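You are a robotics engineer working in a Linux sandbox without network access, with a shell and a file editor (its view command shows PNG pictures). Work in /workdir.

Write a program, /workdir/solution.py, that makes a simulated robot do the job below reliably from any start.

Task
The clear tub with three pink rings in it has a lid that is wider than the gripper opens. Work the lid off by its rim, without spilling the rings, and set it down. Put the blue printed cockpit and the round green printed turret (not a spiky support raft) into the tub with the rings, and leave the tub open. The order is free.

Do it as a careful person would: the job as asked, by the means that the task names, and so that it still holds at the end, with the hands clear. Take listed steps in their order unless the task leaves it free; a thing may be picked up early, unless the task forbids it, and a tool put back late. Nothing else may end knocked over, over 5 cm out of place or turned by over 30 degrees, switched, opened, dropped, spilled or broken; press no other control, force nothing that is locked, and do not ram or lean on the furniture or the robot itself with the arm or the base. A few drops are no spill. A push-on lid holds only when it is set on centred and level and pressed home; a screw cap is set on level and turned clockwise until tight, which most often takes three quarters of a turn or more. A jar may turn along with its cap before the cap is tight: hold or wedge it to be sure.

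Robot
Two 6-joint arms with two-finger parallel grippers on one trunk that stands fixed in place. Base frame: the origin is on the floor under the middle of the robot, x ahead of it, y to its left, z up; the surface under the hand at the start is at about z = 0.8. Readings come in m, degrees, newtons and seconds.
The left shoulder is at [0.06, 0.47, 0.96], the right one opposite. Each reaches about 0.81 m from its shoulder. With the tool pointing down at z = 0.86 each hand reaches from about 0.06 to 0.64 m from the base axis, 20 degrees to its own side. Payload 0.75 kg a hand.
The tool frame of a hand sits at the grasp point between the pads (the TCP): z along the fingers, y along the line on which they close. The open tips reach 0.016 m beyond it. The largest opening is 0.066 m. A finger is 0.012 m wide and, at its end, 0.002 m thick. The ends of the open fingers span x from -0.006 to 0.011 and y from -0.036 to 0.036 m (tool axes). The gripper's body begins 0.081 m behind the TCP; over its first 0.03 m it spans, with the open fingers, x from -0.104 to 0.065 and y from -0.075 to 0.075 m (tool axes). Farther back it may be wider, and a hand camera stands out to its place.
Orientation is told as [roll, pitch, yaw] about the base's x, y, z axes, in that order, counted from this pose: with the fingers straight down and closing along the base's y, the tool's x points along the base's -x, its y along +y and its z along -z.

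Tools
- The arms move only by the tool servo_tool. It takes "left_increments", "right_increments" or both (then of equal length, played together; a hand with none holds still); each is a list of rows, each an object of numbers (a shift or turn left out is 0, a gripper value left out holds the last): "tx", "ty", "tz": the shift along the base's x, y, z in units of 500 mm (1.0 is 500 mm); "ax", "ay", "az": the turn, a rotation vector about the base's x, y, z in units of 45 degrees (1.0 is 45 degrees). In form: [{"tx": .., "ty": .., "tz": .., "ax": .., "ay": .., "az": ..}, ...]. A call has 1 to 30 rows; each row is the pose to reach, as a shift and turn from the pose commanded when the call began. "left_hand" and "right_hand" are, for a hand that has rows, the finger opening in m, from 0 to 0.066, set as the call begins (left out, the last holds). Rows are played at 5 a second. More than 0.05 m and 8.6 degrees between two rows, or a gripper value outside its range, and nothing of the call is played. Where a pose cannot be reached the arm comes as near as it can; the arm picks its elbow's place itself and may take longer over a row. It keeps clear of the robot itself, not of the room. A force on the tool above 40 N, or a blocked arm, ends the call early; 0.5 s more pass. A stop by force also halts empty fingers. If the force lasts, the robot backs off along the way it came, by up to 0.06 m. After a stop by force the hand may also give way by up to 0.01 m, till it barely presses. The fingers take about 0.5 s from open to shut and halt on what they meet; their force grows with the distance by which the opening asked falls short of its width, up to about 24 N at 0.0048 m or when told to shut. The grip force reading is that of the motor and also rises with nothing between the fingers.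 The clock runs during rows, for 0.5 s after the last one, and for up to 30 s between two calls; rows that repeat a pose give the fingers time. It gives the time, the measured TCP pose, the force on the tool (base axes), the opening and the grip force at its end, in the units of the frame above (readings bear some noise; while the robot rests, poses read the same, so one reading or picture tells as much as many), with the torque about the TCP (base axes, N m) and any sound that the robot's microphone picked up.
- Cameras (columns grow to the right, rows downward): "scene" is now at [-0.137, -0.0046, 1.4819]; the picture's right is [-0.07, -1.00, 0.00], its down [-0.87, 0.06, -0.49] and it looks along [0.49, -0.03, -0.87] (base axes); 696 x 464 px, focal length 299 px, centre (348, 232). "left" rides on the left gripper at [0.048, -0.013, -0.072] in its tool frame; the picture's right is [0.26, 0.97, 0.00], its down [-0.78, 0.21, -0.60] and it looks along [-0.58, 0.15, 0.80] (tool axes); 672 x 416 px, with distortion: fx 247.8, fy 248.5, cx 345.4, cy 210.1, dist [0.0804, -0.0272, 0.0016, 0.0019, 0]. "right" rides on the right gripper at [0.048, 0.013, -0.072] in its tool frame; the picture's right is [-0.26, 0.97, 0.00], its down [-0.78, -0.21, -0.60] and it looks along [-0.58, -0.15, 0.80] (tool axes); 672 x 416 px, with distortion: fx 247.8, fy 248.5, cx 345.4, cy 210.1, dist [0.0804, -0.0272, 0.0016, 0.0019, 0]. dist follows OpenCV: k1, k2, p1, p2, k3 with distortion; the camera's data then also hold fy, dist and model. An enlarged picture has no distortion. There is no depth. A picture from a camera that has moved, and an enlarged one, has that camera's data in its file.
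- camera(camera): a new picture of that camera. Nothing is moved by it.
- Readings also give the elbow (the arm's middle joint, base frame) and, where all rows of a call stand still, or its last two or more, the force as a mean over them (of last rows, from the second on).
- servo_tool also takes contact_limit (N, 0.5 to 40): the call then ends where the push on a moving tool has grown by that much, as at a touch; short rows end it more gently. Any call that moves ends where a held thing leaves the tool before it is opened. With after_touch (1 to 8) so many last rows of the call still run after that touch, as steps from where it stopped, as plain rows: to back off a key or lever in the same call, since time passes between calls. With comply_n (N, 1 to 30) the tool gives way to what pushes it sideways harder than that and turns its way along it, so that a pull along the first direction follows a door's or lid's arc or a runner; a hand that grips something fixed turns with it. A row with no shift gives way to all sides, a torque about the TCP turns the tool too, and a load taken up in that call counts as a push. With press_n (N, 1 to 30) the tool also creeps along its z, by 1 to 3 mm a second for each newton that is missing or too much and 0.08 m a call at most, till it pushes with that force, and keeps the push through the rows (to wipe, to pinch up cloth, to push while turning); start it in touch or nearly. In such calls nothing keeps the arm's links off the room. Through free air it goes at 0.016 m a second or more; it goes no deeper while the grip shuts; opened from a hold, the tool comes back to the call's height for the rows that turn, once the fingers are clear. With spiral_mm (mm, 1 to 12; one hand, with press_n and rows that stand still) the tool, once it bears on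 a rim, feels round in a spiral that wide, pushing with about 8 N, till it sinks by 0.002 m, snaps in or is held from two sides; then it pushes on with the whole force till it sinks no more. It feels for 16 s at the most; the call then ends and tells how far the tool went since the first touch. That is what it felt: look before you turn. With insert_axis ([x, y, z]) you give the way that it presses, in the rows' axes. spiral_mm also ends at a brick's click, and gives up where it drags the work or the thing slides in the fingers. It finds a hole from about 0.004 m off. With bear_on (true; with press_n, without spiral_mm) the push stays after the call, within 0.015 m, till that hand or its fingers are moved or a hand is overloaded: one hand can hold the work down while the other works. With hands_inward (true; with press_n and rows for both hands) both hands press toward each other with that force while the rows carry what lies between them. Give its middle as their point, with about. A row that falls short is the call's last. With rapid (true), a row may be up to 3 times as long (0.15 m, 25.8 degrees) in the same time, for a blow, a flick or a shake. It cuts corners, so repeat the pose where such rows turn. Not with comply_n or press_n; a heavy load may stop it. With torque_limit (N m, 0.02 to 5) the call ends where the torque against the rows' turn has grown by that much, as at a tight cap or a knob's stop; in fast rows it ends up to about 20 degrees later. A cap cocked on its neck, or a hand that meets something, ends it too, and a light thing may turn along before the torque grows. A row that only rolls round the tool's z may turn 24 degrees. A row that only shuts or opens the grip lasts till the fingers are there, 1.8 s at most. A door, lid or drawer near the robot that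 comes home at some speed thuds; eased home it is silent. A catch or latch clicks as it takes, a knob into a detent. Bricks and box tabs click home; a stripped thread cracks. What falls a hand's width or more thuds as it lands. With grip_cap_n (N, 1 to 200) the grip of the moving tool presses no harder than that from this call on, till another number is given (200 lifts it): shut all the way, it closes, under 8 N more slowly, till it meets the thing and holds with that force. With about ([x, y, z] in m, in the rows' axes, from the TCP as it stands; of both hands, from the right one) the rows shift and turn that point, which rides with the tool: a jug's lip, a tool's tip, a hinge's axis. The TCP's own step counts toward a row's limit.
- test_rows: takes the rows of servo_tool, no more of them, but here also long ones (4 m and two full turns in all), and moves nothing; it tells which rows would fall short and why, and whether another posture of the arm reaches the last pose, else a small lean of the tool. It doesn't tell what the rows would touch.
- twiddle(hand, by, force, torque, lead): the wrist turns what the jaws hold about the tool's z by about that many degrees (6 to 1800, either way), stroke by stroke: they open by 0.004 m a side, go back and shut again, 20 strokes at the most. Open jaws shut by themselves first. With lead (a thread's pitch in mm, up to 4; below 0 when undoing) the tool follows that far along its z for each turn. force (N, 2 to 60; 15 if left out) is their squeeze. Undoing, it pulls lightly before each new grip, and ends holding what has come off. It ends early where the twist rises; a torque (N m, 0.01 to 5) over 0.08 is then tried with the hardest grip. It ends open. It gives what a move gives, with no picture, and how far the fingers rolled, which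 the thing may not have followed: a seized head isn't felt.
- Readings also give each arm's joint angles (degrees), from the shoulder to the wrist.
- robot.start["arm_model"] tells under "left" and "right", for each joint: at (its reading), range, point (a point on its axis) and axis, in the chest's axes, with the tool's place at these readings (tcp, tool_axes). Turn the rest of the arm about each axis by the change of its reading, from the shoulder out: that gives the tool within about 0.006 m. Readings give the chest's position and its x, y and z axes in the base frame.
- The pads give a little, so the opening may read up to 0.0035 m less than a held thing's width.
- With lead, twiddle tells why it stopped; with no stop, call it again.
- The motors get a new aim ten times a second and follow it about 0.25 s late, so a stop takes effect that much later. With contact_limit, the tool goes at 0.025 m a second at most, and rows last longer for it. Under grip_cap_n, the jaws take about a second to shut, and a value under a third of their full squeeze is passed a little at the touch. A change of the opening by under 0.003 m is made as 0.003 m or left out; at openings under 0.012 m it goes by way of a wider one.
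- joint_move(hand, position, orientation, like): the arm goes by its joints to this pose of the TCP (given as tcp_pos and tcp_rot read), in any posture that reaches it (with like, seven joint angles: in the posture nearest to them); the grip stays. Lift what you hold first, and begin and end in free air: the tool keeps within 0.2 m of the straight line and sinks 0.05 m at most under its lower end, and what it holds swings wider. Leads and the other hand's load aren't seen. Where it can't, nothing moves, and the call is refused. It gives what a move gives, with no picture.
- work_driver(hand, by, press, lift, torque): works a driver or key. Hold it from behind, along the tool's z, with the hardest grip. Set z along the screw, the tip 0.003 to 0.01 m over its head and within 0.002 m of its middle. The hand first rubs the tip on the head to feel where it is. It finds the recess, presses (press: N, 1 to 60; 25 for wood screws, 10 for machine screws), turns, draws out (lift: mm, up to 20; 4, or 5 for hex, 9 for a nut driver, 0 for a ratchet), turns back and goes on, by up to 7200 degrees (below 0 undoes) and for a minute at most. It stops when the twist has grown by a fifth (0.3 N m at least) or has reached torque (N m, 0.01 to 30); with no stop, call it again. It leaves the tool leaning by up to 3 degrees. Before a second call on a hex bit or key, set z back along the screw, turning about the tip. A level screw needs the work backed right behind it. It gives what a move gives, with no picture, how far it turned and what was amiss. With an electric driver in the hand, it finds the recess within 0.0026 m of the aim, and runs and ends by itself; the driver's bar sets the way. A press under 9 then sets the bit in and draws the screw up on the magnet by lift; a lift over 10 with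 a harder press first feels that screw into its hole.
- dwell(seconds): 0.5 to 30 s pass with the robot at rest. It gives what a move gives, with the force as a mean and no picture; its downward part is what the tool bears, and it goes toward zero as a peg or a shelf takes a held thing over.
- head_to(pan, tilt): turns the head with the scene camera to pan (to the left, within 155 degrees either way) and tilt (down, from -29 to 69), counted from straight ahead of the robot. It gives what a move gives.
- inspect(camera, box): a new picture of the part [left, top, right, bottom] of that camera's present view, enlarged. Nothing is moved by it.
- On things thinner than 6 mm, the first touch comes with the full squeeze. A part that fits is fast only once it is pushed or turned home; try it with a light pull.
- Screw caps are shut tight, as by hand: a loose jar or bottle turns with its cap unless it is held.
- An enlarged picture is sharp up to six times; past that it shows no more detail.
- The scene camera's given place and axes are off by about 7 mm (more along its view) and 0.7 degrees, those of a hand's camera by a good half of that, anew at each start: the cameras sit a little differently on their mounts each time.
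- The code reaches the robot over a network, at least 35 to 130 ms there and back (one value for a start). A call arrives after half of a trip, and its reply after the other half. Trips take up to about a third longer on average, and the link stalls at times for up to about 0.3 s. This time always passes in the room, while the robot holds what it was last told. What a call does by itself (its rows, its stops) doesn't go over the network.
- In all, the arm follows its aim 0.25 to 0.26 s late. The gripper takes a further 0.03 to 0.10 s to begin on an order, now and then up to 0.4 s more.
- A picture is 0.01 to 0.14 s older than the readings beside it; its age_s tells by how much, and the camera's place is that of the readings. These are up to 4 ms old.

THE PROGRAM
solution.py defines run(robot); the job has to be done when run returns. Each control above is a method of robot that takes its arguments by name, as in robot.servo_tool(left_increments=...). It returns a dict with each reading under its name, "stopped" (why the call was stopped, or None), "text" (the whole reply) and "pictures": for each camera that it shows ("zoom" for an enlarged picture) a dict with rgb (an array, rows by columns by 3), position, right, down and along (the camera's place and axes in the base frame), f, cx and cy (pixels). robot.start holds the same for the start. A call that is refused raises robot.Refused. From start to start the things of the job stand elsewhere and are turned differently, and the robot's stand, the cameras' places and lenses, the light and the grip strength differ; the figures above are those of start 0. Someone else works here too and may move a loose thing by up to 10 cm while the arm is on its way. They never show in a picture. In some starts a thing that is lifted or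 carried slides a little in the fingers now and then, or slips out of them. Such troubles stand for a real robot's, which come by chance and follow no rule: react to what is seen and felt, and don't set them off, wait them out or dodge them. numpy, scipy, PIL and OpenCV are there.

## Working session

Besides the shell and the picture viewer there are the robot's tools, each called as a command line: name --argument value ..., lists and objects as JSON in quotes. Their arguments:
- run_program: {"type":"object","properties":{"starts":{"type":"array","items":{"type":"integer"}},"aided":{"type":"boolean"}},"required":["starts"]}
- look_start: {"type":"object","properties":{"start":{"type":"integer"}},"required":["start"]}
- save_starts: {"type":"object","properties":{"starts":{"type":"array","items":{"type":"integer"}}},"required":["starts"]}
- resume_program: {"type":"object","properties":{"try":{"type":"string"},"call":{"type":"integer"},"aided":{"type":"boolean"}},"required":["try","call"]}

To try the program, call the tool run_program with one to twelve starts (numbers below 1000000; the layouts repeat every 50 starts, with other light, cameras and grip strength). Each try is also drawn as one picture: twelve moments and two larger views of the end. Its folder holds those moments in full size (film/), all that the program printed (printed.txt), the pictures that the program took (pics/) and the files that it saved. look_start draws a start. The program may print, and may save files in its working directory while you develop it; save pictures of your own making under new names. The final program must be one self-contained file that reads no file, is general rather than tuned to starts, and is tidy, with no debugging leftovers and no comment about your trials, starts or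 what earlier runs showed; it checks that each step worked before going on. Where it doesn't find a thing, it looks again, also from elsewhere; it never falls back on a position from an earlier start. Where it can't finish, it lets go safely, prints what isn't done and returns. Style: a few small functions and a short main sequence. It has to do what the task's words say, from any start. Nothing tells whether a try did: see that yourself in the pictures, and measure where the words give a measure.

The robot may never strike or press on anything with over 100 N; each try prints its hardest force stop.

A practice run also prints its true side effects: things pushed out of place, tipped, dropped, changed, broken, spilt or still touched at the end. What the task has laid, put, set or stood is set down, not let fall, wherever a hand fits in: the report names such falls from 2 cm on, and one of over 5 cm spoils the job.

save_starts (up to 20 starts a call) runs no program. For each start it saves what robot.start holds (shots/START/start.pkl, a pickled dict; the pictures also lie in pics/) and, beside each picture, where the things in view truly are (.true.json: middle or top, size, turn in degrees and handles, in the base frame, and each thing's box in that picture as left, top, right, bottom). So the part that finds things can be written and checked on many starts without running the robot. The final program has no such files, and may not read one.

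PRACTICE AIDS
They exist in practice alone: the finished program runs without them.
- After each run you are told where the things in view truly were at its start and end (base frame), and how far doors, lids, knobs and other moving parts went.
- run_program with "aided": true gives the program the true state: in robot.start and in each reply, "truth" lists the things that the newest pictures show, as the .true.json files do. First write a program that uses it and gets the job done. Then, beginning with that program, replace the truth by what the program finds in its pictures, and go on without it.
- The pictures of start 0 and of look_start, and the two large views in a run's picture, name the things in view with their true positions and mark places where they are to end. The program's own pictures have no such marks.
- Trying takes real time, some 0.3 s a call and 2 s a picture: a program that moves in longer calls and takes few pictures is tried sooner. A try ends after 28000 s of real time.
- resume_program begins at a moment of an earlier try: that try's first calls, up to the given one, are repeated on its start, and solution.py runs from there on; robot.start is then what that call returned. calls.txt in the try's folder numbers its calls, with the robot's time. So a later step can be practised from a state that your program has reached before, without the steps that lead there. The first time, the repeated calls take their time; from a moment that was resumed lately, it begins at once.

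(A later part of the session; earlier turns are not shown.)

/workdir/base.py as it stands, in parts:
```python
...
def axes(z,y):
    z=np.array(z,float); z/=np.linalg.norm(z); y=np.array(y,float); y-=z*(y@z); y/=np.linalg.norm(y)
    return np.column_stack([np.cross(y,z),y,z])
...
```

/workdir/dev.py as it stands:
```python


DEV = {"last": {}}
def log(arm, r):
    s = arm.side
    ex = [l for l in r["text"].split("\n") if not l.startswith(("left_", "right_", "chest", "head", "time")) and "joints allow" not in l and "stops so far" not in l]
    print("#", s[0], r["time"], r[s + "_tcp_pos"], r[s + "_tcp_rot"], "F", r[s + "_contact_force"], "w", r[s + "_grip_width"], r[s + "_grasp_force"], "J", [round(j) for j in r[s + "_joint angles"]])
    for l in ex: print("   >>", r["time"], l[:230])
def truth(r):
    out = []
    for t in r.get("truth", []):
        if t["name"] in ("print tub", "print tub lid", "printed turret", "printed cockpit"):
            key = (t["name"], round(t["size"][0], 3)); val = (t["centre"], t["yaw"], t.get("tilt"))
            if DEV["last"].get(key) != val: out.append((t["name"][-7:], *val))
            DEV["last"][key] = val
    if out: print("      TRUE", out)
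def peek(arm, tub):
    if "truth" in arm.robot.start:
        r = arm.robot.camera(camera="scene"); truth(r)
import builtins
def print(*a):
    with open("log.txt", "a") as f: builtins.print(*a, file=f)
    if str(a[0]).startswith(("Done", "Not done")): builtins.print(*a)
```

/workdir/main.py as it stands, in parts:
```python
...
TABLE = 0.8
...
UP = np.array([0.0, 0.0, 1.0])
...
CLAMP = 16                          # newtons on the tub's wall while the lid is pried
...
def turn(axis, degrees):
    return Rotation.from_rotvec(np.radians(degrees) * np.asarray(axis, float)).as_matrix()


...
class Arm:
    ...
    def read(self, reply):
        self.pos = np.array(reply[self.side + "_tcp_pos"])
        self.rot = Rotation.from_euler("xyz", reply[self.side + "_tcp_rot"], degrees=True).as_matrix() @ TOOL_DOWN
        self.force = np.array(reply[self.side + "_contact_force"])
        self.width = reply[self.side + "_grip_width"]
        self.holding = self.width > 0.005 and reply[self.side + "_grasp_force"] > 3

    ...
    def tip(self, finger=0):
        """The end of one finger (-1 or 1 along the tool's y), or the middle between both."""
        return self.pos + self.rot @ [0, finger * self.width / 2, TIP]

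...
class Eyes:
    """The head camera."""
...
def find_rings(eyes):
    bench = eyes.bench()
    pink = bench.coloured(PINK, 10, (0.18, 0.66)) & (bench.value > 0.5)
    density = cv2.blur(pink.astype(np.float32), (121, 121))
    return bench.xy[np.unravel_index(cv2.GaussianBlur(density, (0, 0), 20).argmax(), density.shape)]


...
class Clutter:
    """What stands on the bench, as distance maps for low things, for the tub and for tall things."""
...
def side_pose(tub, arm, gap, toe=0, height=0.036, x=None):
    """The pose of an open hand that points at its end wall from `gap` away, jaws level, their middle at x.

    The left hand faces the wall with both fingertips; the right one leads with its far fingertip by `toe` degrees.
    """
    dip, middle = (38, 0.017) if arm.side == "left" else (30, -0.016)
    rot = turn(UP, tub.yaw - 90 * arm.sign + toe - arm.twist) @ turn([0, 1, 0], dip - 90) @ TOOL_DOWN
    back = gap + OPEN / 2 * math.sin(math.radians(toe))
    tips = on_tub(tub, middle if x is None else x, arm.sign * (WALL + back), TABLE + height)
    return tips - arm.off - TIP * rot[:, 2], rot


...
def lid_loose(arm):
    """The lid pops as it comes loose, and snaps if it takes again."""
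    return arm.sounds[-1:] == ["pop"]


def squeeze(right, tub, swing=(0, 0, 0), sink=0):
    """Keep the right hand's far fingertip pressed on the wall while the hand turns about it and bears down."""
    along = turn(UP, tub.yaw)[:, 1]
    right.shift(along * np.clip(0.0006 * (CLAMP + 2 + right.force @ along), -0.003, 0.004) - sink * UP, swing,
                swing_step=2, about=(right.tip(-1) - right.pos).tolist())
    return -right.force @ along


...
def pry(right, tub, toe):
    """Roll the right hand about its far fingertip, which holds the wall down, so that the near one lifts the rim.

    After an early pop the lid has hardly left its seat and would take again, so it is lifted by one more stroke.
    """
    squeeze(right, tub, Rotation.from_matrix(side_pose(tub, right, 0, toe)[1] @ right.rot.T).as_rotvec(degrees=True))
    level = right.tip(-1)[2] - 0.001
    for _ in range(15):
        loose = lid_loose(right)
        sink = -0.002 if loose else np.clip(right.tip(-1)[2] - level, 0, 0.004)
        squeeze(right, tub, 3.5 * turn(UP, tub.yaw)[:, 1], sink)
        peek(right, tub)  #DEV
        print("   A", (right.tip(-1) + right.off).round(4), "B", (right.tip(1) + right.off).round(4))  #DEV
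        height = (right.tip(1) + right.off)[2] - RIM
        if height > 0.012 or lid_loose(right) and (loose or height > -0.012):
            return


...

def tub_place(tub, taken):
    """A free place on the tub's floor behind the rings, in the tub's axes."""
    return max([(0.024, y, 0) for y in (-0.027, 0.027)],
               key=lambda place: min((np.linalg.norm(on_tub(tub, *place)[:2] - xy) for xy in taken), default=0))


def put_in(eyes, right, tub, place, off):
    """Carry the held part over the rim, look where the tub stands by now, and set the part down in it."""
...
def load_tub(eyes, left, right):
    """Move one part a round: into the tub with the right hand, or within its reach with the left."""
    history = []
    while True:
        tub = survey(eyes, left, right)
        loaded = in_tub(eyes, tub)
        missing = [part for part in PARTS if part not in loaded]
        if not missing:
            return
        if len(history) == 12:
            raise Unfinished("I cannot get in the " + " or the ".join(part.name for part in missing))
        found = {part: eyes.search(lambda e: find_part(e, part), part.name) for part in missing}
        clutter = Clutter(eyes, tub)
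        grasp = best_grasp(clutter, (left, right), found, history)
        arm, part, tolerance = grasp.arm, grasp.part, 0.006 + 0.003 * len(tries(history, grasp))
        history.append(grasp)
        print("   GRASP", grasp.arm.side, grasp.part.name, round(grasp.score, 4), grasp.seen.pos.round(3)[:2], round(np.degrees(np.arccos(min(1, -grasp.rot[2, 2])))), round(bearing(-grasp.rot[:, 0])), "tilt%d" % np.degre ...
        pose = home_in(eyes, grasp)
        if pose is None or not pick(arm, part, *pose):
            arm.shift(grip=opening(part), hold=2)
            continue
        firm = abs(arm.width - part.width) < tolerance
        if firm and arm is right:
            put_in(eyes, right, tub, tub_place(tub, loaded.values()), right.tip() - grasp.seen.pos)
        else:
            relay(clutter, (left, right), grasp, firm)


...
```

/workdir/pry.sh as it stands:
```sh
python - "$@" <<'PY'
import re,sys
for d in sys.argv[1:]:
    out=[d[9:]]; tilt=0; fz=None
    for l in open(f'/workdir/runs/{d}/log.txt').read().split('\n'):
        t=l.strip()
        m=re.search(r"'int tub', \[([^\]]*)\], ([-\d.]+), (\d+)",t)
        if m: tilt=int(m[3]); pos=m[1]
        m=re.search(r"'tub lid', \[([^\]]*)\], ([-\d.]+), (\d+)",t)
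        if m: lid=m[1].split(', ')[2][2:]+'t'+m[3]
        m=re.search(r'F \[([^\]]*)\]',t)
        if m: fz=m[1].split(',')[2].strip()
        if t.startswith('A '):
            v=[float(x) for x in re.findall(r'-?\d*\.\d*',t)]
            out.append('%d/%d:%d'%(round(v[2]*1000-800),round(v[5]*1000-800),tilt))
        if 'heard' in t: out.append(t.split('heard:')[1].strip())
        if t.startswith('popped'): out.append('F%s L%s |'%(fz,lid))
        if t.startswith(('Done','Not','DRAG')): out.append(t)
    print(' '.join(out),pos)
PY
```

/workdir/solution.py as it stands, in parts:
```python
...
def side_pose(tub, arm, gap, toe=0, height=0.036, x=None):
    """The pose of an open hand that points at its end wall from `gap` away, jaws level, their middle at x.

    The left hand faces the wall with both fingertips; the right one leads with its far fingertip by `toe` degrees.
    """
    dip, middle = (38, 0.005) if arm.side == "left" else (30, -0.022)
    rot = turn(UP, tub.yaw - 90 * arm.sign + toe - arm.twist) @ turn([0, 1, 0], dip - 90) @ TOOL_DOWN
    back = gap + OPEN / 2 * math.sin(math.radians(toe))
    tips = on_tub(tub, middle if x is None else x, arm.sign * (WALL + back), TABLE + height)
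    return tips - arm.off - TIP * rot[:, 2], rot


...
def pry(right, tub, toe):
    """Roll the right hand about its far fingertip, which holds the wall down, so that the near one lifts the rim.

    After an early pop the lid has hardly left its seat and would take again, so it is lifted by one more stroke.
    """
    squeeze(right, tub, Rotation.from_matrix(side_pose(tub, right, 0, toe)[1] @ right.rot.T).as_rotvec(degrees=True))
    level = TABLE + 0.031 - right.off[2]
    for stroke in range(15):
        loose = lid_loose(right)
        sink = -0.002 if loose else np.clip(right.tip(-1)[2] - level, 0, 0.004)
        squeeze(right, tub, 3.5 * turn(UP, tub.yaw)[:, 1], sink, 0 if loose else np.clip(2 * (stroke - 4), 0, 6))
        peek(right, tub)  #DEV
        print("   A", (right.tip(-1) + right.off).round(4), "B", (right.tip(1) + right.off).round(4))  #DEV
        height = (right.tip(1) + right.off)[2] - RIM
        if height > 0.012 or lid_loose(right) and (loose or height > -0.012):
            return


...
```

```bash
cd /workdir && ./pry.sh $(ls runs | grep ^055); for d in runs/055_*; do grep '^# l' $d/log.txt | sed -n 18,21p | cut -c1-120; grep -B3 popped $d/log.txt | grep '^# r' | cut -c1-100; grep '>>' $d/log.txt; echo; done
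```

```text
233 34/37:1 34/40:0 34/43:0 33/46:0 30/48:0 28/50:1 28/53:1 pop 27/56:1 27/60:1 F4.0 L874t1 | Done True ['pop'] 0.43, -0.144, 0.836
283 35/38:2 33/39:1 32/42:1 32/46:1 32/50:1 32/53:1 32/55:1 pop 30/58:1 30/62:0 F3.4 L874t2 | Done True ['pop'] 0.432, -0.145, 0.836
5033 34/37:1 34/40:1 33/44:1 32/46:1 31/49:0 30/52:0 30/54:0 27/56:1 28/59:2 28/62:4 28/66:6 pop 27/69:5 F2.6 L878t6 | Done True ['pop'] 0.431, -0.145, 0.836
# l 52.3 [0.4467, -0.0481, 0.8586] [0.0, -51.7, -89.7] F [-14.3, 15.7, 2.5] w 0.0561 0.0 J [43, 48, 0, 70, 62, 40, -88]
# l 67.6 [0.458, -0.0392, 0.8544] [0.5, -51.0, -89.1] F [-4.4, 15.1, 3.3] w 0.0561 0.1 J [42, 48, 0, 69, 61, 40, -88]
# l 78.8 [0.4655, -0.0312, 0.8496] [0.6, -50.3, -88.6] F [-3.5, 19.0, 4.0] w 0.0561 0.2 J [41, 48, 0, 69, 60, 40, -88]
# l 94.6 [0.4427, -0.0061, 0.8403] [-1.5, -50.6, -88.5] F [14.4, -13.7, -7.5] w 0.0561 0.1 J [40, 44, 0, 80, 67, 40, -97
   >> 76.8 heard: pop

# l 53.7 [0.4468, -0.0486, 0.8592] [0.2, -51.9, -88.8] F [-14.5, 15.4, 3.1] w 0.0559 0.1 J [43, 47, 0, 70, 62, 39, -88]
# l 69.9 [0.4585, -0.0396, 0.8542] [0.5, -51.2, -88.0] F [-4.7, 14.7, 3.5] w 0.0559 0.0 J [42, 48, 0, 70, 61, 39, -88]
# l 81.5 [0.4654, -0.0314, 0.8486] [0.6, -50.5, -87.5] F [-4.9, 20.5, 3.4] w 0.0559 0.1 J [41, 48, 0, 70, 61, 39, -88]
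# l 98.4 [0.4427, -0.0068, 0.841] [-1.6, -50.9, -87.4] F [14.8, -13.3, -8.2] w 0.0559 0.0 J [40, 44, 0, 80, 68, 39, -97]
   >> 79.3 heard: pop

# l 52.4 [0.4467, -0.0491, 0.8586] [-0.1, -51.9, -90.0] F [-15.1, 15.3, 3.7] w 0.0561 0.1 J [43, 48, 0, 69, 62, 41, -88]
# l 67.0 [0.457, -0.0407, 0.8545] [0.1, -51.3, -89.2] F [-2.7, 13.4, 2.5] w 0.0561 0.1 J [42, 48, 0, 69, 61, 41, -88]
# l 81.5 [0.4668, -0.0293, 0.8476] [0.8, -50.5, -89.1] F [2.1, 18.0, 2.6] w 0.0561 0.0 J [41, 48, 0, 69, 60, 41, -89]
# l 97.4 [0.4424, -0.0068, 0.8412] [-1.9, -51.1, -88.4] F [15.6, -14.1, -7.9] w 0.0561 0.0 J [40, 44, 0, 80, 68, 41, -98
   >> 80.5 heard: pop
```

```bash
cd /workdir && python - <<'E'
s=open('main.py').read()
def rep(a,b):
    global s
    assert s.count(a)==1,(a,s.count(a))
    s=s.replace(a,b)
rep('dip, middle = (38, 0.017) if arm.side == "left" else (30, -0.016)','dip, middle = (38, 0.005) if arm.side == "left" else (30, -0.022)')
rep("def squeeze(right, tub, swing=(0, 0, 0), sink=0):","def squeeze(right, tub, swing=(0, 0, 0), sink=0, force=CLAMP):")
rep("(CLAMP + 2 + right.force @ along)","(force + 2 + right.force @ along)")
rep("""    level = right.tip(-1)[2] - 0.001
    for _ in range(15):
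        loose = lid_loose(right)
        sink = -0.002 if loose else np.clip(right.tip(-1)[2] - level, 0, 0.004)
        squeeze(right, tub, 3.5 * turn(UP, tub.yaw)[:, 1], sink)
""","""    for stroke in range(15):
        loose = lid_loose(right)
        sink = -0.002 if loose else np.clip((right.tip(-1) + right.off)[2] - TABLE - 0.031, 0, 0.004)
        harder = 0 if loose else np.clip(2 * (stroke - 4), 0, 6)
        squeeze(right, tub, 3.5 * turn(UP, tub.yaw)[:, 1], sink, CLAMP + harder)
""")
rep("""    After an early pop the lid has hardly left its seat and would take again, so it is lifted by one more stroke.
""","""    A stiff lid would tip the tub, so the fingertip presses harder as the strokes go on. After an early pop the lid
    has hardly left its seat and would take again, so it is lifted by one more stroke.
""")
rep('''def tub_place(tub, taken):
    """A free place on the tub's floor behind the rings, in the tub's axes."""
    return max([(0.024, y, 0) for y in (-0.027, 0.027)],
''','''def tub_place(tub, rings, taken):
    """A free place on the tub's floor, behind the rings or before them, in the tub's axes."""
    x = 0.024 if (rings - tub.pos[:2]) @ turn(UP, tub.yaw)[:2, 0] < 0.015 else -0.02
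    return max([(x, y, 0) for y in (-0.027, 0.027)],
''')
rep('''        clutter = Clutter(eyes, tub)
        grasp =''','''        clutter, place = Clutter(eyes, tub), tub_place(tub, find_rings(eyes), loaded.values())
        print("   place", place[:2], (find_rings(eyes) - tub.pos[:2]).round(3))  #DEV
        grasp =''')
rep("put_in(eyes, right, tub, tub_place(tub, loaded.values()), right.tip() - grasp.seen.pos)","put_in(eyes, right, tub, place, right.tip() - grasp.seen.pos)")
open('main.py','w').write(s)
E
cat > parttest.py <<'E'

def run(robot):
    sounds = []
    left, right = Arm(robot, "left", sounds), Arm(robot, "right", sounds)
    eyes = Eyes(robot)
    try: load_tub(eyes, left, right); print("Done")
    except Unfinished as e: print("Not done", e)
E
tail -3 runs/054_start283/calls.txt; cat main.py dev.py prytest.py > solution.py
```

```text
186 170.9 s camera
187 171.3 s inspect
188 176.3 s inspect
```

run_program --starts '[33,333,5003,5011,5039,36,27,24,22457,257958]' --aided true

```text
start 33: the program ran to its end; ended at 148 s after 143 calls; force stops 0; side effects: none; picture: runs/056_start33/film.png
truly, at the start (base frame, m): print tub middle [0.43, -0.15, 0.836], turned -90.0 degrees; printed cockpit middle [0.391, 0.086, 0.812], turned -115.0 degrees; printed turret middle [0.496, 0.221, 0.814], turned 33.0 degrees; print tub lid middle [0.43, -0.15, 0.87], turned -90.0 degrees; printed collar middle [0.393, -0.203, 0.825], turned -91.0 degrees; printed collar middle [0.393, -0.151, 0.825], turned -91.0 degrees; printed collar middle [0.394, -0.099, 0.825], turned -91.0 degrees; support raft middle [0.585, 0.155, 0.81], turned -110.0 degrees; turret print middle [0.69, 0.082, 0.921], turned -90.0 degrees; cockpit print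 middle [0.69, 0.02, 0.918], turned -90.0 degrees; support raft middle [0.585, -0.375, 0.812], turned -50.0 degrees; loaded build plate middle [0.69, 0.05, 0.856], turned -90.0 degrees
truly, at the end (base frame, m): print tub middle [0.431, -0.144, 0.836], turned -90.0 degrees; printed cockpit middle [0.391, 0.086, 0.812], turned -115.0 degrees; printed turret middle [0.496, 0.221, 0.814], turned 33.0 degrees; print tub lid middle [0.44, -0.396, 0.805], turned -89.0 degrees; printed collar middle [0.394, -0.197, 0.825], turned -91.0 degrees; support raft middle [0.585, -0.375, 0.812], turned -50.0 degrees; printed collar middle [0.395, -0.145, 0.825], turned -91.0 degrees; masking tape middle [0.59, -0.525, 0.809], turned -90.0 degrees; printed collar middle [0.396, -0.093, 0.825], turned -91.0 degrees; sponge middle [0.61, -0.61, 0.816]
truly, parts that move: kitchen scale tare button slides from 0 (shut) to 2 (open) mm: -0 at the start, -0 to -0 on the way, -0 at the end; stirrer knob turns from 0 (shut) to 180 (open) degrees: 0 at the start, 0 to 0 on the way, 0 at the end
Done True ['pop']

start 333: the program ran to its end; ended at 142 s after 141 calls; force stops 0; side effects: none; picture: runs/056_start333/film.png
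truly, at the start (base frame, m): print tub middle [0.43, -0.15, 0.836], turned -90.0 degrees; printed cockpit middle [0.391, 0.086, 0.812], turned -115.0 degrees; printed turret middle [0.496, 0.221, 0.814], turned 33.0 degrees; print tub lid middle [0.43, -0.15, 0.87], turned -90.0 degrees; printed collar middle [0.393, -0.151, 0.825], turned -91.0 degrees; printed collar middle [0.394, -0.099, 0.825], turned -91.0 degrees; printed collar middle [0.393, -0.203, 0.825], turned -91.0 degrees; support raft middle [0.585, 0.155, 0.81], turned -110.0 degrees; turret print middle [0.69, 0.082, 0.921], turned -90.0 degrees; cockpit print middle [0.69, 0.02, 0.918], turned -90.0 degrees; loaded build plate middle [0.69, 0.05, 0.856], turned -90.0 degrees; plastic scraper middle [0.648, -0.109, 0.803], turned -15.0 degrees; support raft middle [0.585, -0.375, 0.812], turned -50.0 degrees; printed hull middle [0.65, -0.28, 0.815], turned -90.0 degrees; printed cockpit middle [0.67, 0.26, 0.814], turned -70.0 degrees
truly, at the end (base frame, m): print tub middle [0.43, -0.145, 0.836], turned -90.0 degrees; printed cockpit middle [0.391, 0.086, 0.812], turned -115.0 degrees; printed turret middle [0.496, 0.221, 0.814], turned 33.0 degrees; print tub lid middle [0.445, -0.397, 0.805], turned -90.0 degrees; printed collar middle [0.392, -0.198, 0.825], turned -91.0 degrees; support raft middle [0.585, -0.375, 0.812], turned -50.0 degrees; printed collar middle [0.393, -0.146, 0.825], turned -91.0 degrees; masking tape middle [0.59, -0.525, 0.809], turned -90.0 degrees; printed collar middle [0.394, -0.094, 0.825], turned -91.0 degrees; sponge middle [0.61, -0.61, 0.816]
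truly, parts that move: kitchen scale tare button slides from 0 (shut) to 2 (open) mm: -0 at the start, -0 to -0 on the way, -0 at the end; stirrer knob turns from 0 (shut) to 180 (open) degrees: 0 at the start, 0 to 0 on the way, 0 at the end
Done True ['pop']

start 5003: the program ran to its end; ended at 135 s after 131 calls; force stops 0; side effects: none; picture: runs/056_start5003/film.png
truly, at the start (base frame, m): print tub middle [0.33, -0.1, 0.836], turned -90.0 degrees; printed cockpit middle [0.245, 0.162, 0.812], turned -73.0 degrees; printed turret middle [0.466, 0.134, 0.814], turned 128.0 degrees; print tub lid middle [0.33, -0.1, 0.87], turned -90.0 degrees; printed collar middle [0.293, -0.153, 0.825], turned -91.0 degrees; printed collar middle [0.293, -0.101, 0.825], turned -91.0 degrees; printed collar middle [0.294, -0.049, 0.825], turned -91.0 degrees; support raft middle [0.485, 0.205, 0.81], turned -110.0 degrees; printed hull middle [0.55, -0.23, 0.815], turned -90.0 degrees; support raft middle [0.485, -0.325, 0.812], turned -50.0 degrees; cockpit print middle [0.59, 0.07, 0.918], turned -90.0 degrees; turret print middle [0.59, 0.132, 0.921], turned -90.0 degrees; plastic scraper middle [0.548, -0.059, 0.803], turned -15.0 degrees; loaded build plate middle [0.59, 0.1, 0.856], turned -90.0 degrees; sanding block middle [0.654, -0.12, 0.815], turned -90.0 degrees; beaker middle [0.59, -0.4, 0.845], turned -90.0 degrees
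truly, at the end (base frame, m): print tub middle [0.333, -0.103, 0.836], turned -90.0 degrees; printed cockpit middle [0.245, 0.162, 0.812], turned -73.0 degrees; printed turret middle [0.466, 0.134, 0.814], turned 128.0 degrees; print tub lid middle [0.331, -0.35, 0.805], turned -90.0 degrees; masking tape middle [0.49, -0.475, 0.809], turned -90.0 degrees; support raft middle [0.485, -0.325, 0.812], turned -50.0 degrees; sponge middle [0.51, -0.56, 0.816]; printed collar middle [0.296, -0.156, 0.825], turned -91.0 degrees; beaker middle [0.59, -0.4, 0.845], turned -90.0 degrees; steel parts tray middle [0.57, 0.35, 0.81], turned -88.0 degrees; support raft middle [0.485, 0.205, 0.81], turned -110.0 degrees; printed cockpit middle [0.57, 0.31, 0.814], turned -70.0 degrees; printed collar middle [0.52, 0.66, 0.813], turned -50.0 degrees; stirring bar middle [0.61, -0.53, 0.805], turned -70.0 degrees; printed collar middle [0.297, -0.103, 0.825], turned -91.0 degrees; printed hull middle [0.55, -0.23, 0.815], turned -90.0 degrees
truly, parts that move: kitchen scale tare button slides from 0 (shut) to 2 (open) mm: -0 at the start, -0 to -0 on the way, -0 at the end; stirrer knob turns from 0 (shut) to 180 (open) degrees: 0 at the start, 0 to 0 on the way, 0 at the end
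Done True ['pop']

start 5011: the program ran to its end; ended at 138 s after 133 calls; force stops 0; side effects: none; picture: runs/056_start5011/film.png
truly, at the start (base frame, m): print tub middle [0.33, -0.2, 0.836], turned -90.0 degrees; printed cockpit middle [0.377, 0.183, 0.812], turned -128.0 degrees; printed turret middle [0.418, -0.027, 0.814], turned 63.0 degrees; print tub lid middle [0.33, -0.2, 0.87], turned -90.0 degrees; printed collar middle [0.293, -0.253, 0.825], turned -91.0 degrees; printed collar middle [0.294, -0.149, 0.825], turned -91.0 degrees; printed collar middle [0.293, -0.201, 0.825], turned -91.0 degrees; support raft middle [0.485, 0.105, 0.81], turned -110.0 degrees; turret print middle [0.59, 0.032, 0.921], turned -90.0 degrees; cockpit print middle [0.59, -0.03, 0.918], turned -90.0 degrees; loaded build plate middle [0.59, 0.0, 0.856], turned -90.0 degrees; support raft middle [0.485, -0.425, 0.812], turned -50.0 degrees; printed hull middle [0.55, -0.33, 0.815], turned -90.0 degrees; plastic scraper middle [0.548, -0.159, 0.803], turned -15.0 degrees; printed cockpit middle [0.57, 0.21, 0.814], turned -70.0 degrees; beaker middle [0.59, -0.5, 0.845], turned -90.0 degrees
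truly, at the end (base frame, m): print tub middle [0.33, -0.201, 0.836], turned -90.0 degrees; printed cockpit middle [0.377, 0.183, 0.812], turned -128.0 degrees; printed turret middle [0.418, -0.027, 0.814], turned 63.0 degrees; print tub lid middle [0.336, -0.449, 0.805], turned -91.0 degrees; printed collar middle [0.293, -0.254, 0.825], turned -89.0 degrees; support raft middle [0.485, -0.425, 0.812], turned -50.0 degrees; printed collar middle [0.294, -0.203, 0.825], turned -91.0 degrees; masking tape middle [0.49, -0.575, 0.809], turned -90.0 degrees; beaker middle [0.59, -0.5, 0.845], turned -90.0 degrees; printed collar middle [0.52, 0.56, 0.813], turned -50.0 degrees; printed hull middle [0.55, -0.33, 0.815], turned -90.0 degrees; printed collar middle [0.294, -0.15, 0.825], turned -91.0 degrees; sponge middle [0.51, -0.66, 0.816]; support raft middle [0.61, 0.4, 0.808], turned -25.0 degrees; curing chamber door middle [0.694, 0.546, 0.948], turned to 0.0 degrees (shut 0.0, open 115.0)
truly, parts that move: curing chamber door turns from 0 (shut) to 115 (open) degrees: 0 at the start, 0 to 0 on the way, 0 at the end; kitchen scale tare button slides from 0 (shut) to 2 (open) mm: -0 at the start, -0 to -0 on the way, -0 at the end; stirrer knob turns from 0 (shut) to 180 (open) degrees: 0 at the start, 0 to 0 on the way, 0 at the end
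Done True ['pop']

start 5039: the program ran to its end; ended at 140 s after 137 calls; force stops 0; side effects: none; picture: runs/056_start5039/film.png
truly, at the start (base frame, m): print tub middle [0.33, -0.2, 0.836], turned -90.0 degrees; printed cockpit middle [0.303, 0.196, 0.812], turned -174.0 degrees; printed turret middle [0.393, -0.045, 0.814], turned -103.0 degrees; print tub lid middle [0.33, -0.2, 0.87], turned -90.0 degrees; printed collar middle [0.294, -0.149, 0.825], turned -91.0 degrees; printed collar middle [0.293, -0.253, 0.825], turned -91.0 degrees; printed collar middle [0.293, -0.201, 0.825], turned -91.0 degrees; support raft middle [0.485, 0.105, 0.81], turned -110.0 degrees; turret print middle [0.59, 0.032, 0.921], turned -90.0 degrees; cockpit print middle [0.59, -0.03, 0.918], turned -90.0 degrees; loaded build plate middle [0.59, 0.0, 0.856], turned -90.0 degrees; support raft middle [0.485, -0.425, 0.812], turned -50.0 degrees; printed hull middle [0.55, -0.33, 0.815], turned -90.0 degrees; plastic scraper middle [0.548, -0.16, 0.803], turned -15.0 degrees; printed cockpit middle [0.57, 0.21, 0.814], turned -70.0 degrees; steel parts tray middle [0.57, 0.25, 0.81], turned -88.0 degrees
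truly, at the end (base frame, m): print tub middle [0.332, -0.203, 0.836], turned -88.0 degrees; printed cockpit middle [0.303, 0.196, 0.812], turned -174.0 degrees; printed turret middle [0.393, -0.045, 0.814], turned -103.0 degrees; print tub lid middle [0.347, -0.45, 0.805], turned -88.0 degrees; printed collar middle [0.296, -0.257, 0.825], turned -90.0 degrees; support raft middle [0.485, -0.425, 0.812], turned -50.0 degrees; printed collar middle [0.296, -0.206, 0.825], turned -89.0 degrees; masking tape middle [0.49, -0.575, 0.809], turned -90.0 degrees; printed collar middle [0.52, 0.56, 0.813], turned -50.0 degrees; beaker middle [0.59, -0.5, 0.845], turned -90.0 degrees; printed hull middle [0.55, -0.33, 0.815], turned -90.0 degrees; printed collar middle [0.295, -0.153, 0.825], turned -89.0 degrees; sponge middle [0.51, -0.66, 0.816]; support raft middle [0.61, 0.4, 0.808], turned -25.0 degrees; curing chamber door middle [0.694, 0.545, 0.948], turned to 0.0 degrees (shut 0.0, open 115.0)
truly, parts that move: curing chamber door turns from 0 (shut) to 115 (open) degrees: 0 at the start, 0 to 0 on the way, 0 at the end; kitchen scale tare button slides from 0 (shut) to 2 (open) mm: -0 at the start, -0 to -0 on the way, -0 at the end; stirrer knob turns from 0 (shut) to 180 (open) degrees: 0 at the start, 0 to 0 on the way, 0 at the end
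Done True ['pop']

start 36: the program ran to its end; ended at 141 s after 138 calls; force stops 0; side effects: none; picture: runs/056_start36/film.png
truly, at the start (base frame, m): print tub middle [0.38, -0.15, 0.836], turned -90.0 degrees; printed cockpit middle [0.371, 0.059, 0.812], turned 36.0 degrees; printed turret middle [0.45, 0.16, 0.814], turned -72.0 degrees; print tub lid middle [0.38, -0.15, 0.87], turned -90.0 degrees; printed collar middle [0.343, -0.151, 0.825], turned -91.0 degrees; printed collar middle [0.343, -0.203, 0.825], turned -91.0 degrees; printed collar middle [0.344, -0.099, 0.825], turned -91.0 degrees; support raft middle [0.535, 0.155, 0.81], turned -110.0 degrees; turret print middle [0.64, 0.082, 0.921], turned -90.0 degrees; cockpit print middle [0.64, 0.02, 0.918], turned -90.0 degrees; loaded build plate middle [0.64, 0.05, 0.856], turned -90.0 degrees; plastic scraper middle [0.598, -0.109, 0.803], turned -15.0 degrees; printed cockpit middle [0.62, 0.26, 0.814], turned -70.0 degrees; printed hull middle [0.6, -0.28, 0.815], turned -90.0 degrees; support raft middle [0.535, -0.375, 0.812], turned -50.0 degrees; steel parts tray middle [0.62, 0.3, 0.81], turned -88.0 degrees
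truly, at the end (base frame, m): print tub middle [0.382, -0.151, 0.836], turned -88.0 degrees; printed cockpit middle [0.371, 0.059, 0.812], turned 36.0 degrees; printed turret middle [0.45, 0.16, 0.814], turned -72.0 degrees; print tub lid middle [0.385, -0.401, 0.805], turned -89.0 degrees; printed collar middle [0.346, -0.205, 0.825], turned -90.0 degrees; support raft middle [0.535, -0.375, 0.812], turned -50.0 degrees; masking tape middle [0.54, -0.525, 0.809], turned -90.0 degrees; printed collar middle [0.346, -0.153, 0.825], turned -89.0 degrees; sponge middle [0.56, -0.61, 0.816]; beaker middle [0.64, -0.45, 0.845], turned -90.0 degrees; printed collar middle [0.57, 0.61, 0.813], turned -50.0 degrees; printed collar middle [0.345, -0.1, 0.825], turned -89.0 degrees; printed hull middle [0.6, -0.28, 0.815], turned -90.0 degrees
truly, parts that move: kitchen scale tare button slides from 0 (shut) to 2 (open) mm: -0 at the start, -0 to -0 on the way, -0 at the end; stirrer knob turns from 0 (shut) to 180 (open) degrees: 0 at the start, 0 to 0 on the way, 0 at the end
Done True ['pop']

start 27: the program ran to its end; ended at 141 s after 137 calls; force stops 0; side effects: none; picture: runs/056_start27/film.png
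truly, at the start (base frame, m): print tub middle [0.33, -0.15, 0.836], turned -90.0 degrees; printed cockpit middle [0.332, 0.21, 0.812], turned -60.0 degrees; printed turret middle [0.481, 0.021, 0.814], turned -1.0 degrees; print tub lid middle [0.33, -0.15, 0.87], turned -90.0 degrees; printed collar middle [0.293, -0.151, 0.825], turned -91.0 degrees; printed collar middle [0.294, -0.099, 0.825], turned -91.0 degrees; printed collar middle [0.293, -0.203, 0.825], turned -91.0 degrees; support raft middle [0.485, 0.155, 0.81], turned -110.0 degrees; turret print middle [0.59, 0.082, 0.921], turned -90.0 degrees; cockpit print middle [0.59, 0.02, 0.918], turned -90.0 degrees; loaded build plate middle [0.59, 0.05, 0.856], turned -90.0 degrees; printed cockpit middle [0.57, 0.26, 0.814], turned -70.0 degrees; steel parts tray middle [0.57, 0.3, 0.81], turned -88.0 degrees; plastic scraper middle [0.548, -0.109, 0.803], turned -15.0 degrees; printed hull middle [0.55, -0.28, 0.815], turned -90.0 degrees; support raft middle [0.485, -0.375, 0.812], turned -50.0 degrees
truly, at the end (base frame, m): print tub middle [0.336, -0.159, 0.836], turned -91.0 degrees; printed cockpit middle [0.332, 0.21, 0.812], turned -60.0 degrees; printed turret middle [0.481, 0.021, 0.814], turned -1.0 degrees; print tub lid middle [0.335, -0.462, 0.805], turned -91.0 degrees; support raft middle [0.485, -0.375, 0.812], turned -50.0 degrees; masking tape middle [0.49, -0.525, 0.809], turned -90.0 degrees; printed collar middle [0.296, -0.213, 0.825], turned -92.0 degrees; sponge middle [0.51, -0.61, 0.816]; printed collar middle [0.299, -0.16, 0.825], turned -92.0 degrees; beaker middle [0.59, -0.45, 0.845], turned -90.0 degrees; printed collar middle [0.52, 0.61, 0.813], turned -50.0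 degrees; printed hull middle [0.55, -0.28, 0.815], turned -90.0 degrees; printed collar middle [0.302, -0.107, 0.825], turned -92.0 degrees; support raft middle [0.61, 0.45, 0.808], turned -25.0 degrees; steel parts tray middle [0.57, 0.3, 0.81], turned -88.0 degrees; stirring bar middle [0.61, -0.58, 0.805], turned -70.0 degrees
truly, parts that move: kitchen scale tare button slides from 0 (shut) to 2 (open) mm: -0 at the start, -0 to -0 on the way, -0 at the end; stirrer knob turns from 0 (shut) to 180 (open) degrees: 0 at the start, 0 to 0 on the way, 0 at the end
Done True ['pop']

start 24: the program ran to its end; ended at 143 s after 141 calls; force stops 0; side effects: none; picture: runs/056_start24/film.png
truly, at the start (base frame, m): print tub middle [0.38, -0.2, 0.836], turned -90.0 degrees; printed cockpit middle [0.386, 0.035, 0.812], turned -99.0 degrees; printed turret middle [0.517, -0.073, 0.814], turned 149.0 degrees; printed collar middle [0.344, -0.149, 0.825], turned -91.0 degrees; print tub lid middle [0.38, -0.2, 0.87], turned -90.0 degrees; support raft middle [0.535, -0.425, 0.812], turned -50.0 degrees; printed collar middle [0.343, -0.253, 0.825], turned -91.0 degrees; printed collar middle [0.343, -0.201, 0.825], turned -91.0 degrees; printed hull middle [0.6, -0.33, 0.815], turned -90.0 degrees; beaker middle [0.64, -0.5, 0.845], turned -90.0 degrees; masking tape middle [0.54, -0.575, 0.809], turned -90.0 degrees; support raft middle [0.535, 0.105, 0.81], turned -110.0 degrees; turret print middle [0.64, 0.032, 0.921], turned -90.0 degrees; cockpit print middle [0.64, -0.03, 0.918], turned -90.0 degrees; loaded build plate middle [0.64, 0.0, 0.856], turned -90.0 degrees; sponge middle [0.56, -0.66, 0.816]
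truly, at the end (base frame, m): print tub middle [0.382, -0.2, 0.836], turned -89.0 degrees; printed cockpit middle [0.386, 0.035, 0.812], turned -99.0 degrees; printed turret middle [0.517, -0.073, 0.814], turned 149.0 degrees; print tub lid middle [0.385, -0.447, 0.805], turned -87.0 degrees; printed collar middle [0.345, -0.254, 0.825], turned -90.0 degrees; printed collar middle [0.345, -0.202, 0.825], turned -90.0 degrees; support raft middle [0.535, -0.425, 0.812], turned -50.0 degrees; printed collar middle [0.345, -0.15, 0.825], turned -90.0 degrees; masking tape middle [0.54, -0.575, 0.809], turned -90.0 degrees; printed collar middle [0.57, 0.56, 0.813], turned -50.0 degrees; printed hull middle [0.6, -0.33, 0.815], turned -90.0 degrees; beaker middle [0.64, -0.5, 0.845], turned -90.0 degrees; sponge middle [0.56, -0.66, 0.816]
truly, parts that move: kitchen scale tare button slides from 0 (shut) to 2 (open) mm: -0 at the start, -0 to -0 on the way, -0 at the end; stirrer knob turns from 0 (shut) to 180 (open) degrees: 0 at the start, 0 to 0 on the way, 0 at the end
Done True ['pop']

start 22457: the program ran to its end; ended at 140 s after 136 calls; force stops 0; side effects: none; picture: runs/056_start22457/film.png
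truly, at the start (base frame, m): print tub middle [0.38, -0.2, 0.836], turned -90.0 degrees; printed cockpit middle [0.274, 0.133, 0.812], turned 63.0 degrees; printed turret middle [0.471, 0.124, 0.814], turned 72.0 degrees; print tub lid middle [0.38, -0.2, 0.87], turned -90.0 degrees; printed collar middle [0.343, -0.253, 0.825], turned -91.0 degrees; printed collar middle [0.343, -0.201, 0.825], turned -91.0 degrees; printed collar middle [0.344, -0.149, 0.825], turned -91.0 degrees; support raft middle [0.535, -0.425, 0.812], turned -50.0 degrees; printed hull middle [0.6, -0.33, 0.815], turned -90.0 degrees; support raft middle [0.535, 0.105, 0.81], turned -110.0 degrees; plastic scraper middle [0.598, -0.16, 0.803], turned -15.0 degrees; turret print middle [0.64, 0.032, 0.921], turned -90.0 degrees; cockpit print middle [0.64, -0.03, 0.918], turned -90.0 degrees; loaded build plate middle [0.64, 0.0, 0.856], turned -90.0 degrees; sanding block middle [0.704, -0.22, 0.815], turned -90.0 degrees; beaker middle [0.64, -0.5, 0.845], turned -90.0 degrees
truly, at the end (base frame, m): print tub middle [0.383, -0.198, 0.836], turned -90.0 degrees; printed cockpit middle [0.274, 0.133, 0.812], turned 63.0 degrees; printed turret middle [0.471, 0.124, 0.814], turned 72.0 degrees; print tub lid middle [0.378, -0.446, 0.805], turned -91.0 degrees; printed collar middle [0.346, -0.252, 0.825], turned -91.0 degrees; printed collar middle [0.346, -0.2, 0.825], turned -91.0 degrees; support raft middle [0.535, -0.425, 0.812], turned -50.0 degrees; masking tape middle [0.54, -0.575, 0.809], turned -90.0 degrees; printed collar middle [0.347, -0.148, 0.825], turned -91.0 degrees; printed collar middle [0.57, 0.56, 0.813], turned -50.0 degrees; printed hull middle [0.6, -0.33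, 0.815], turned -90.0 degrees; beaker middle [0.64, -0.5, 0.845], turned -90.0 degrees; sponge middle [0.56, -0.66, 0.816]
truly, parts that move: kitchen scale tare button slides from 0 (shut) to 2 (open) mm: -0 at the start, -0 to -0 on the way, -0 at the end; stirrer knob turns from 0 (shut) to 180 (open) degrees: 0 at the start, 0 to 0 on the way, 0 at the end
Done True ['pop']

start 257958: the program ran to its end; ended at 345 s after 354 calls; force stops 0; side effects: none; picture: runs/056_start257958/film.png
truly, at the start (base frame, m): print tub middle [0.38, -0.2, 0.836], turned -90.0 degrees; printed cockpit middle [0.352, 0.168, 0.812], turned -38.0 degrees; printed turret middle [0.562, 0.015, 0.814], turned -23.0 degrees; print tub lid middle [0.38, -0.2, 0.87], turned -90.0 degrees; printed collar middle [0.343, -0.253, 0.825], turned -91.0 degrees; printed collar middle [0.343, -0.201, 0.825], turned -91.0 degrees; printed collar middle [0.344, -0.149, 0.825], turned -91.0 degrees; support raft middle [0.535, -0.425, 0.812], turned -50.0 degrees; printed hull middle [0.6, -0.33, 0.815], turned -90.0 degrees; plastic scraper middle [0.598, -0.16, 0.803], turned -15.0 degrees; support raft middle [0.535, 0.105, 0.81], turned -110.0 degrees; turret print middle [0.64, 0.032, 0.921], turned -90.0 degrees; cockpit print middle [0.64, -0.03, 0.918], turned -90.0 degrees; beaker middle [0.64, -0.5, 0.845], turned -90.0 degrees; loaded build plate middle [0.64, 0.0, 0.856], turned -90.0 degrees; masking tape middle [0.54, -0.575, 0.809], turned -90.0 degrees
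truly, at the end (base frame, m): print tub middle [0.427, -0.196, 0.836], turned -89.0 degrees; printed cockpit middle [0.352, 0.168, 0.812], turned -38.0 degrees; printed turret middle [0.562, 0.015, 0.814], turned -23.0 degrees; print tub lid middle [0.395, -0.441, 0.805], turned -88.0 degrees; printed collar middle [0.391, -0.249, 0.825], turned -90.0 degrees; support raft middle [0.535, -0.425, 0.812], turned -50.0 degrees; printed collar middle [0.39, -0.195, 0.825], turned -90.0 degrees; masking tape middle [0.54, -0.575, 0.809], turned -90.0 degrees; printed collar middle [0.389, -0.142, 0.825], turned -90.0 degrees; printed collar middle [0.57, 0.56, 0.813], turned -50.0 degrees; printed hull middle [0.6, -0.33, 0.815], turned -90.0 degrees; beaker middle [0.64, -0.5, 0.845], turned -90.0 degrees; sponge middle [0.56, -0.66, 0.816]
truly, parts that move: kitchen scale tare button slides from 0 (shut) to 2 (open) mm: -0 at the start, -0 to -0 on the way, -0 at the end; stirrer knob turns from 0 (shut) to 180 (open) degrees: 0 at the start, 0 to 0 on the way, 0 at the end
Done True ['pop', 'snap', 'pop', 'snap', 'pop', 'snap', 'pop', 'snap', 'pop']
```

```bash
cd /workdir && ./pry.sh $(ls runs | grep ^056); grep -h '>>' runs/056_*/log.txt | grep -v heard | cut -c1-200
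```

```text
22457 33/36:0 31/37:0 31/41:1 31/45:1 32/49:2 31/52:3 pop 31/56:4 33/62:4 F5.5 L879t6 | Done True ['pop'] 0.383, -0.198, 0.836
24 34/37:1 32/38:0 32/42:0 32/45:0 32/49:0 32/52:0 32/55:0 pop 32/60:0 31/64:0 F6.2 L874t2 | Done True ['pop'] 0.382, -0.2, 0.836
257958 36/39:0 35/41:0 34/43:0 30/44:0 pop 28/45:0 27/48:0 F3.8 L87t0 | snap 38/41:1 36/43:0 34/44:0 31/45:0 29/47:0 pop 27/48:0 27/52:1 F4.2 L871t1 | snap 38/40:0 37/43:0 34/44:0 32/45:0 30/47:0 27/48:0 25/49:0 24/52:1 23/55:2 pop 23/58:3 snap 25/64:4 27/69:5 28/72:6 27/74:6 27/78:7 F7.5 L882t7 | 39/41:0 37/43:0 35/44:0 31/45:0 30/47:0 27/48:0 24/49:0 26/54:2 25/56:2 24/60:3 25/64:4 26/68:5 26/71:6 27/75:7 26/77:7 F7.9 L881t7 | 34/37:0 33/40:0 33/44:0 33/47:0 32/49:0 28/50:0 pop 25/50:0 25/54:1 F2.9 L871t1 | snap 39/42:0 38/45:0 38/48:0 34/48:0 32/49:0 28/50:0 pop 25/50:0 25/54:1 F3.6 L871t1 | Done True ['pop', 'snap', 'pop', 'snap', 'pop', 'snap', 'pop', 'snap', 'pop'] 0.427, -0.196, 0.836
27 35/38:1 34/39:0 34/43:0 33/46:0 31/47:0 29/49:0 pop 29/53:1 28/57:1 F8.8 L875t2 | Done True ['pop'] 0.336, -0.159, 0.836
33 35/38:0 34/41:0 34/44:0 32/45:0 29/47:1 29/50:1 28/53:1 pop 29/57:1 28/61:1 F10.1 L874t1 | Done True ['pop'] 0.431, -0.144, 0.836
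333 35/38:0 35/41:0 31/42:0 31/45:0 31/49:0 30/52:0 30/56:0 pop 30/59:0 30/62:0 F10.6 L874t1 | Done True ['pop'] 0.43, -0.145, 0.836
36 34/37:0 34/40:0 34/43:0 31/45:0 30/48:0 30/51:0 30/55:0 pop 29/58:0 30/62:0 F10.6 L873t2 | Done True ['pop'] 0.382, -0.151, 0.836
5003 35/38:0 35/41:0 31/41:0 30/45:0 pop 28/46:0 28/50:0 F7.6 L872t1 | Done True ['pop'] 0.333, -0.103, 0.836
5011 33/37:0 33/40:0 32/43:0 32/46:0 30/48:0 pop 29/52:0 29/55:0 F6.4 L872t1 | Done True ['pop'] 0.33, -0.201, 0.836
5039 35/38:0 35/40:0 31/41:0 31/45:0 31/48:0 30/52:0 pop 28/54:0 29/57:0 F5.6 L872t1 | Done True ['pop'] 0.332, -0.203, 0.836
```

```bash
cd /workdir && ./pry.sh $(ls runs | grep -E '^04[6789]'); for r in 046_start22457 047_start22457 048_start257958 049_start257958; do echo "== $r"; sed -n '/^def pry(/,/^def back_off/p' runs/$r/solution.py | grep -v DEV | tail -n +2; done
```

```text
168066 38/41:0 36/44:0 36/48:0 36/52:0 pop 37/55:0 F5.0 L872t1 | Done ['pop'] False True 0.385, -0.148, 0.836
22457 35/38:0 34/40:0 pop 34/44:0 F4.0 L87t0 | Done ['pop'] True False 0.383, -0.212, 0.836
23 36/40:0 36/43:0 36/47:0 pop 36/51:0 F5.5 L872t1 | Done ['pop'] False True 0.383, -0.149, 0.836
24 37/40:2 33/40:0 33/44:0 33/47:0 33/51:0 33/55:0 pop 33/58:0 F4.5 L872t1 | Done ['pop'] False True 0.382, -0.2, 0.836
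27 34/38:1 34/41:1 34/45:0 34/49:1 35/53:1 36/58:3 37/62:5 pop 33/63:0 F8.5 L875t2 | Done ['pop'] False True 0.333, -0.149, 0.836
33 35/39:1 34/41:1 35/46:1 34/49:1 34/53:1 34/57:1 36/62:4 37/66:6 38/69:7 pop 33/69:0 F9.0 L876t3 | Done ['pop'] False True 0.431, -0.143, 0.836
36 34/38:0 34/41:0 34/45:0 33/49:0 34/53:0 34/56:0 pop 34/60:0 F4.6 L872t1 | Done ['pop'] False True 0.382, -0.149, 0.836
22457 35/38:1 34/41:0 pop 35/45:1 F2.7 L871t1 | snap 37/40:1 38/44:3 36/46:4 36/50:4 36/53:5 36/58:7 35/60:7 36/65:9 35/68:9 35/71:10 36/75:11 pop 36/78:13 F7.3 L888t13 | snap 39/42:1 39/46:1 39/50:1 40/54:1 pop 39/58:1 F4.0 L872t1 | Done ['pop', 'snap', 'pop', 'snap', 'pop'] False True 0.389, -0.194, 0.836
168066 36/39:0 35/43:0 36/47:0 36/51:0 pop 36/54:0 36/59:0 F6.7 L873t2 | Done ['pop'] False True 0.384, -0.15, 0.836
22457 35/38:0 35/41:0 pop 34/44:0 34/48:0 F4.2 L873t2 | Done ['pop'] False True 0.382, -0.197, 0.836
23 34/38:0 35/42:0 35/46:0 pop 34/49:0 35/53:0 F10.3 L873t2 | Done ['pop'] False True 0.382, -0.149, 0.836
257958 34/38:0 34/42:0 34/45:0 pop 31/46:0 snap 30/48:0 F3.5 L87t0 | 40/42:1 39/45:1 38/48:2 38/51:3 39/57:5 38/60:6 38/63:8 38/67:10 38/71:11 40/76:12 39/78:11 38/80:11 40/85:12 F5.4 L89t12 | 41/44:1 38/45:0 38/49:0 38/53:0 39/56:1 40/60:2 39/63:2 pop 36/65:2 36/69:2 F3.3 L876t3 | Done ['pop', 'snap', 'pop'] True False 0.406, -0.189, 0.836
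27 36/39:0 35/43:0 35/47:0 35/50:0 pop 35/53:0 34/57:0 F9.8 L873t2 | Done ['pop'] False True 0.331, -0.15, 0.836
33 34/38:0 34/42:0 34/46:1 34/49:0 34/53:0 34/57:1 36/62:3 37/66:5 38/69:7 pop 33/69:0 33/72:0 F10.6 L877t4 | Done ['pop'] False True 0.428, -0.143, 0.836
257958 Done True ['pop'] 0.406, -0.167, 0.836
== 046_start22457
    """Roll the right hand about its far fingertip, which holds the wall down, so that the near one lifts the rim."""
    squeeze(right, tub, Rotation.from_matrix(side_pose(tub, right, 0, toe)[1] @ right.rot.T).as_rotvec(degrees=True))
    level = right.tip(-1)[2] - 0.001
    for _ in range(15):
        if lid_loose(right) or (right.tip(1) + right.off)[2] > RIM + 0.012:
            return
        squeeze(right, tub, 3.5 * turn(UP, tub.yaw)[:, 1], np.clip(right.tip(-1)[2] - level, 0, 0.004))


def back_off(arm, tub):
== 047_start22457
    """Roll the right hand about its far fingertip, which holds the wall down, so that the near one lifts the rim."""
    squeeze(right, tub, Rotation.from_matrix(side_pose(tub, right, 0, toe)[1] @ right.rot.T).as_rotvec(degrees=True))
    level = right.tip(-1)[2] - 0.001
    for _ in range(15):
        if lid_loose(right) or (right.tip(1) + right.off)[2] > RIM + 0.012:
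            return
        squeeze(right, tub, 3.5 * turn(UP, tub.yaw)[:, 1], np.clip(right.tip(-1)[2] - level, 0, 0.004))


def back_off(arm, tub):
== 048_start257958
    """Roll the right hand about its far fingertip, which holds the wall down, so that the near one lifts the rim.

    One more stroke follows the pop: a lid that has not left its seat takes again.
    """
    squeeze(right, tub, Rotation.from_matrix(side_pose(tub, right, 0, toe)[1] @ right.rot.T).as_rotvec(degrees=True))
    level = right.tip(-1)[2] - 0.001
    for _ in range(15):
        last = lid_loose(right) or (right.tip(1) + right.off)[2] > RIM + 0.008
        squeeze(right, tub, 3.5 * turn(UP, tub.yaw)[:, 1], np.clip(right.tip(-1)[2] - level, 0, 0.004))
        if last:
            return


def back_off(arm, tub):
== 049_start257958
    """Roll the right hand about its far fingertip, which holds the wall down, so that the near one lifts the rim.

    After an early pop the lid has hardly left its seat and would take again, so it is lifted by one more stroke.
    """
    squeeze(right, tub, Rotation.from_matrix(side_pose(tub, right, 0, toe)[1] @ right.rot.T).as_rotvec(degrees=True))
    level = right.tip(-1)[2] - 0.001
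    for _ in range(15):
        loose = lid_loose(right)
        sink = -0.002 if loose else np.clip(right.tip(-1)[2] - level, 0, 0.004)
        squeeze(right, tub, 3.5 * turn(UP, tub.yaw)[:, 1], sink)
        height = (right.tip(1) + right.off)[2] - RIM
        if height > 0.012 or lid_loose(right) and (loose or height > -0.012):
            return


def back_off(arm, tub):
```

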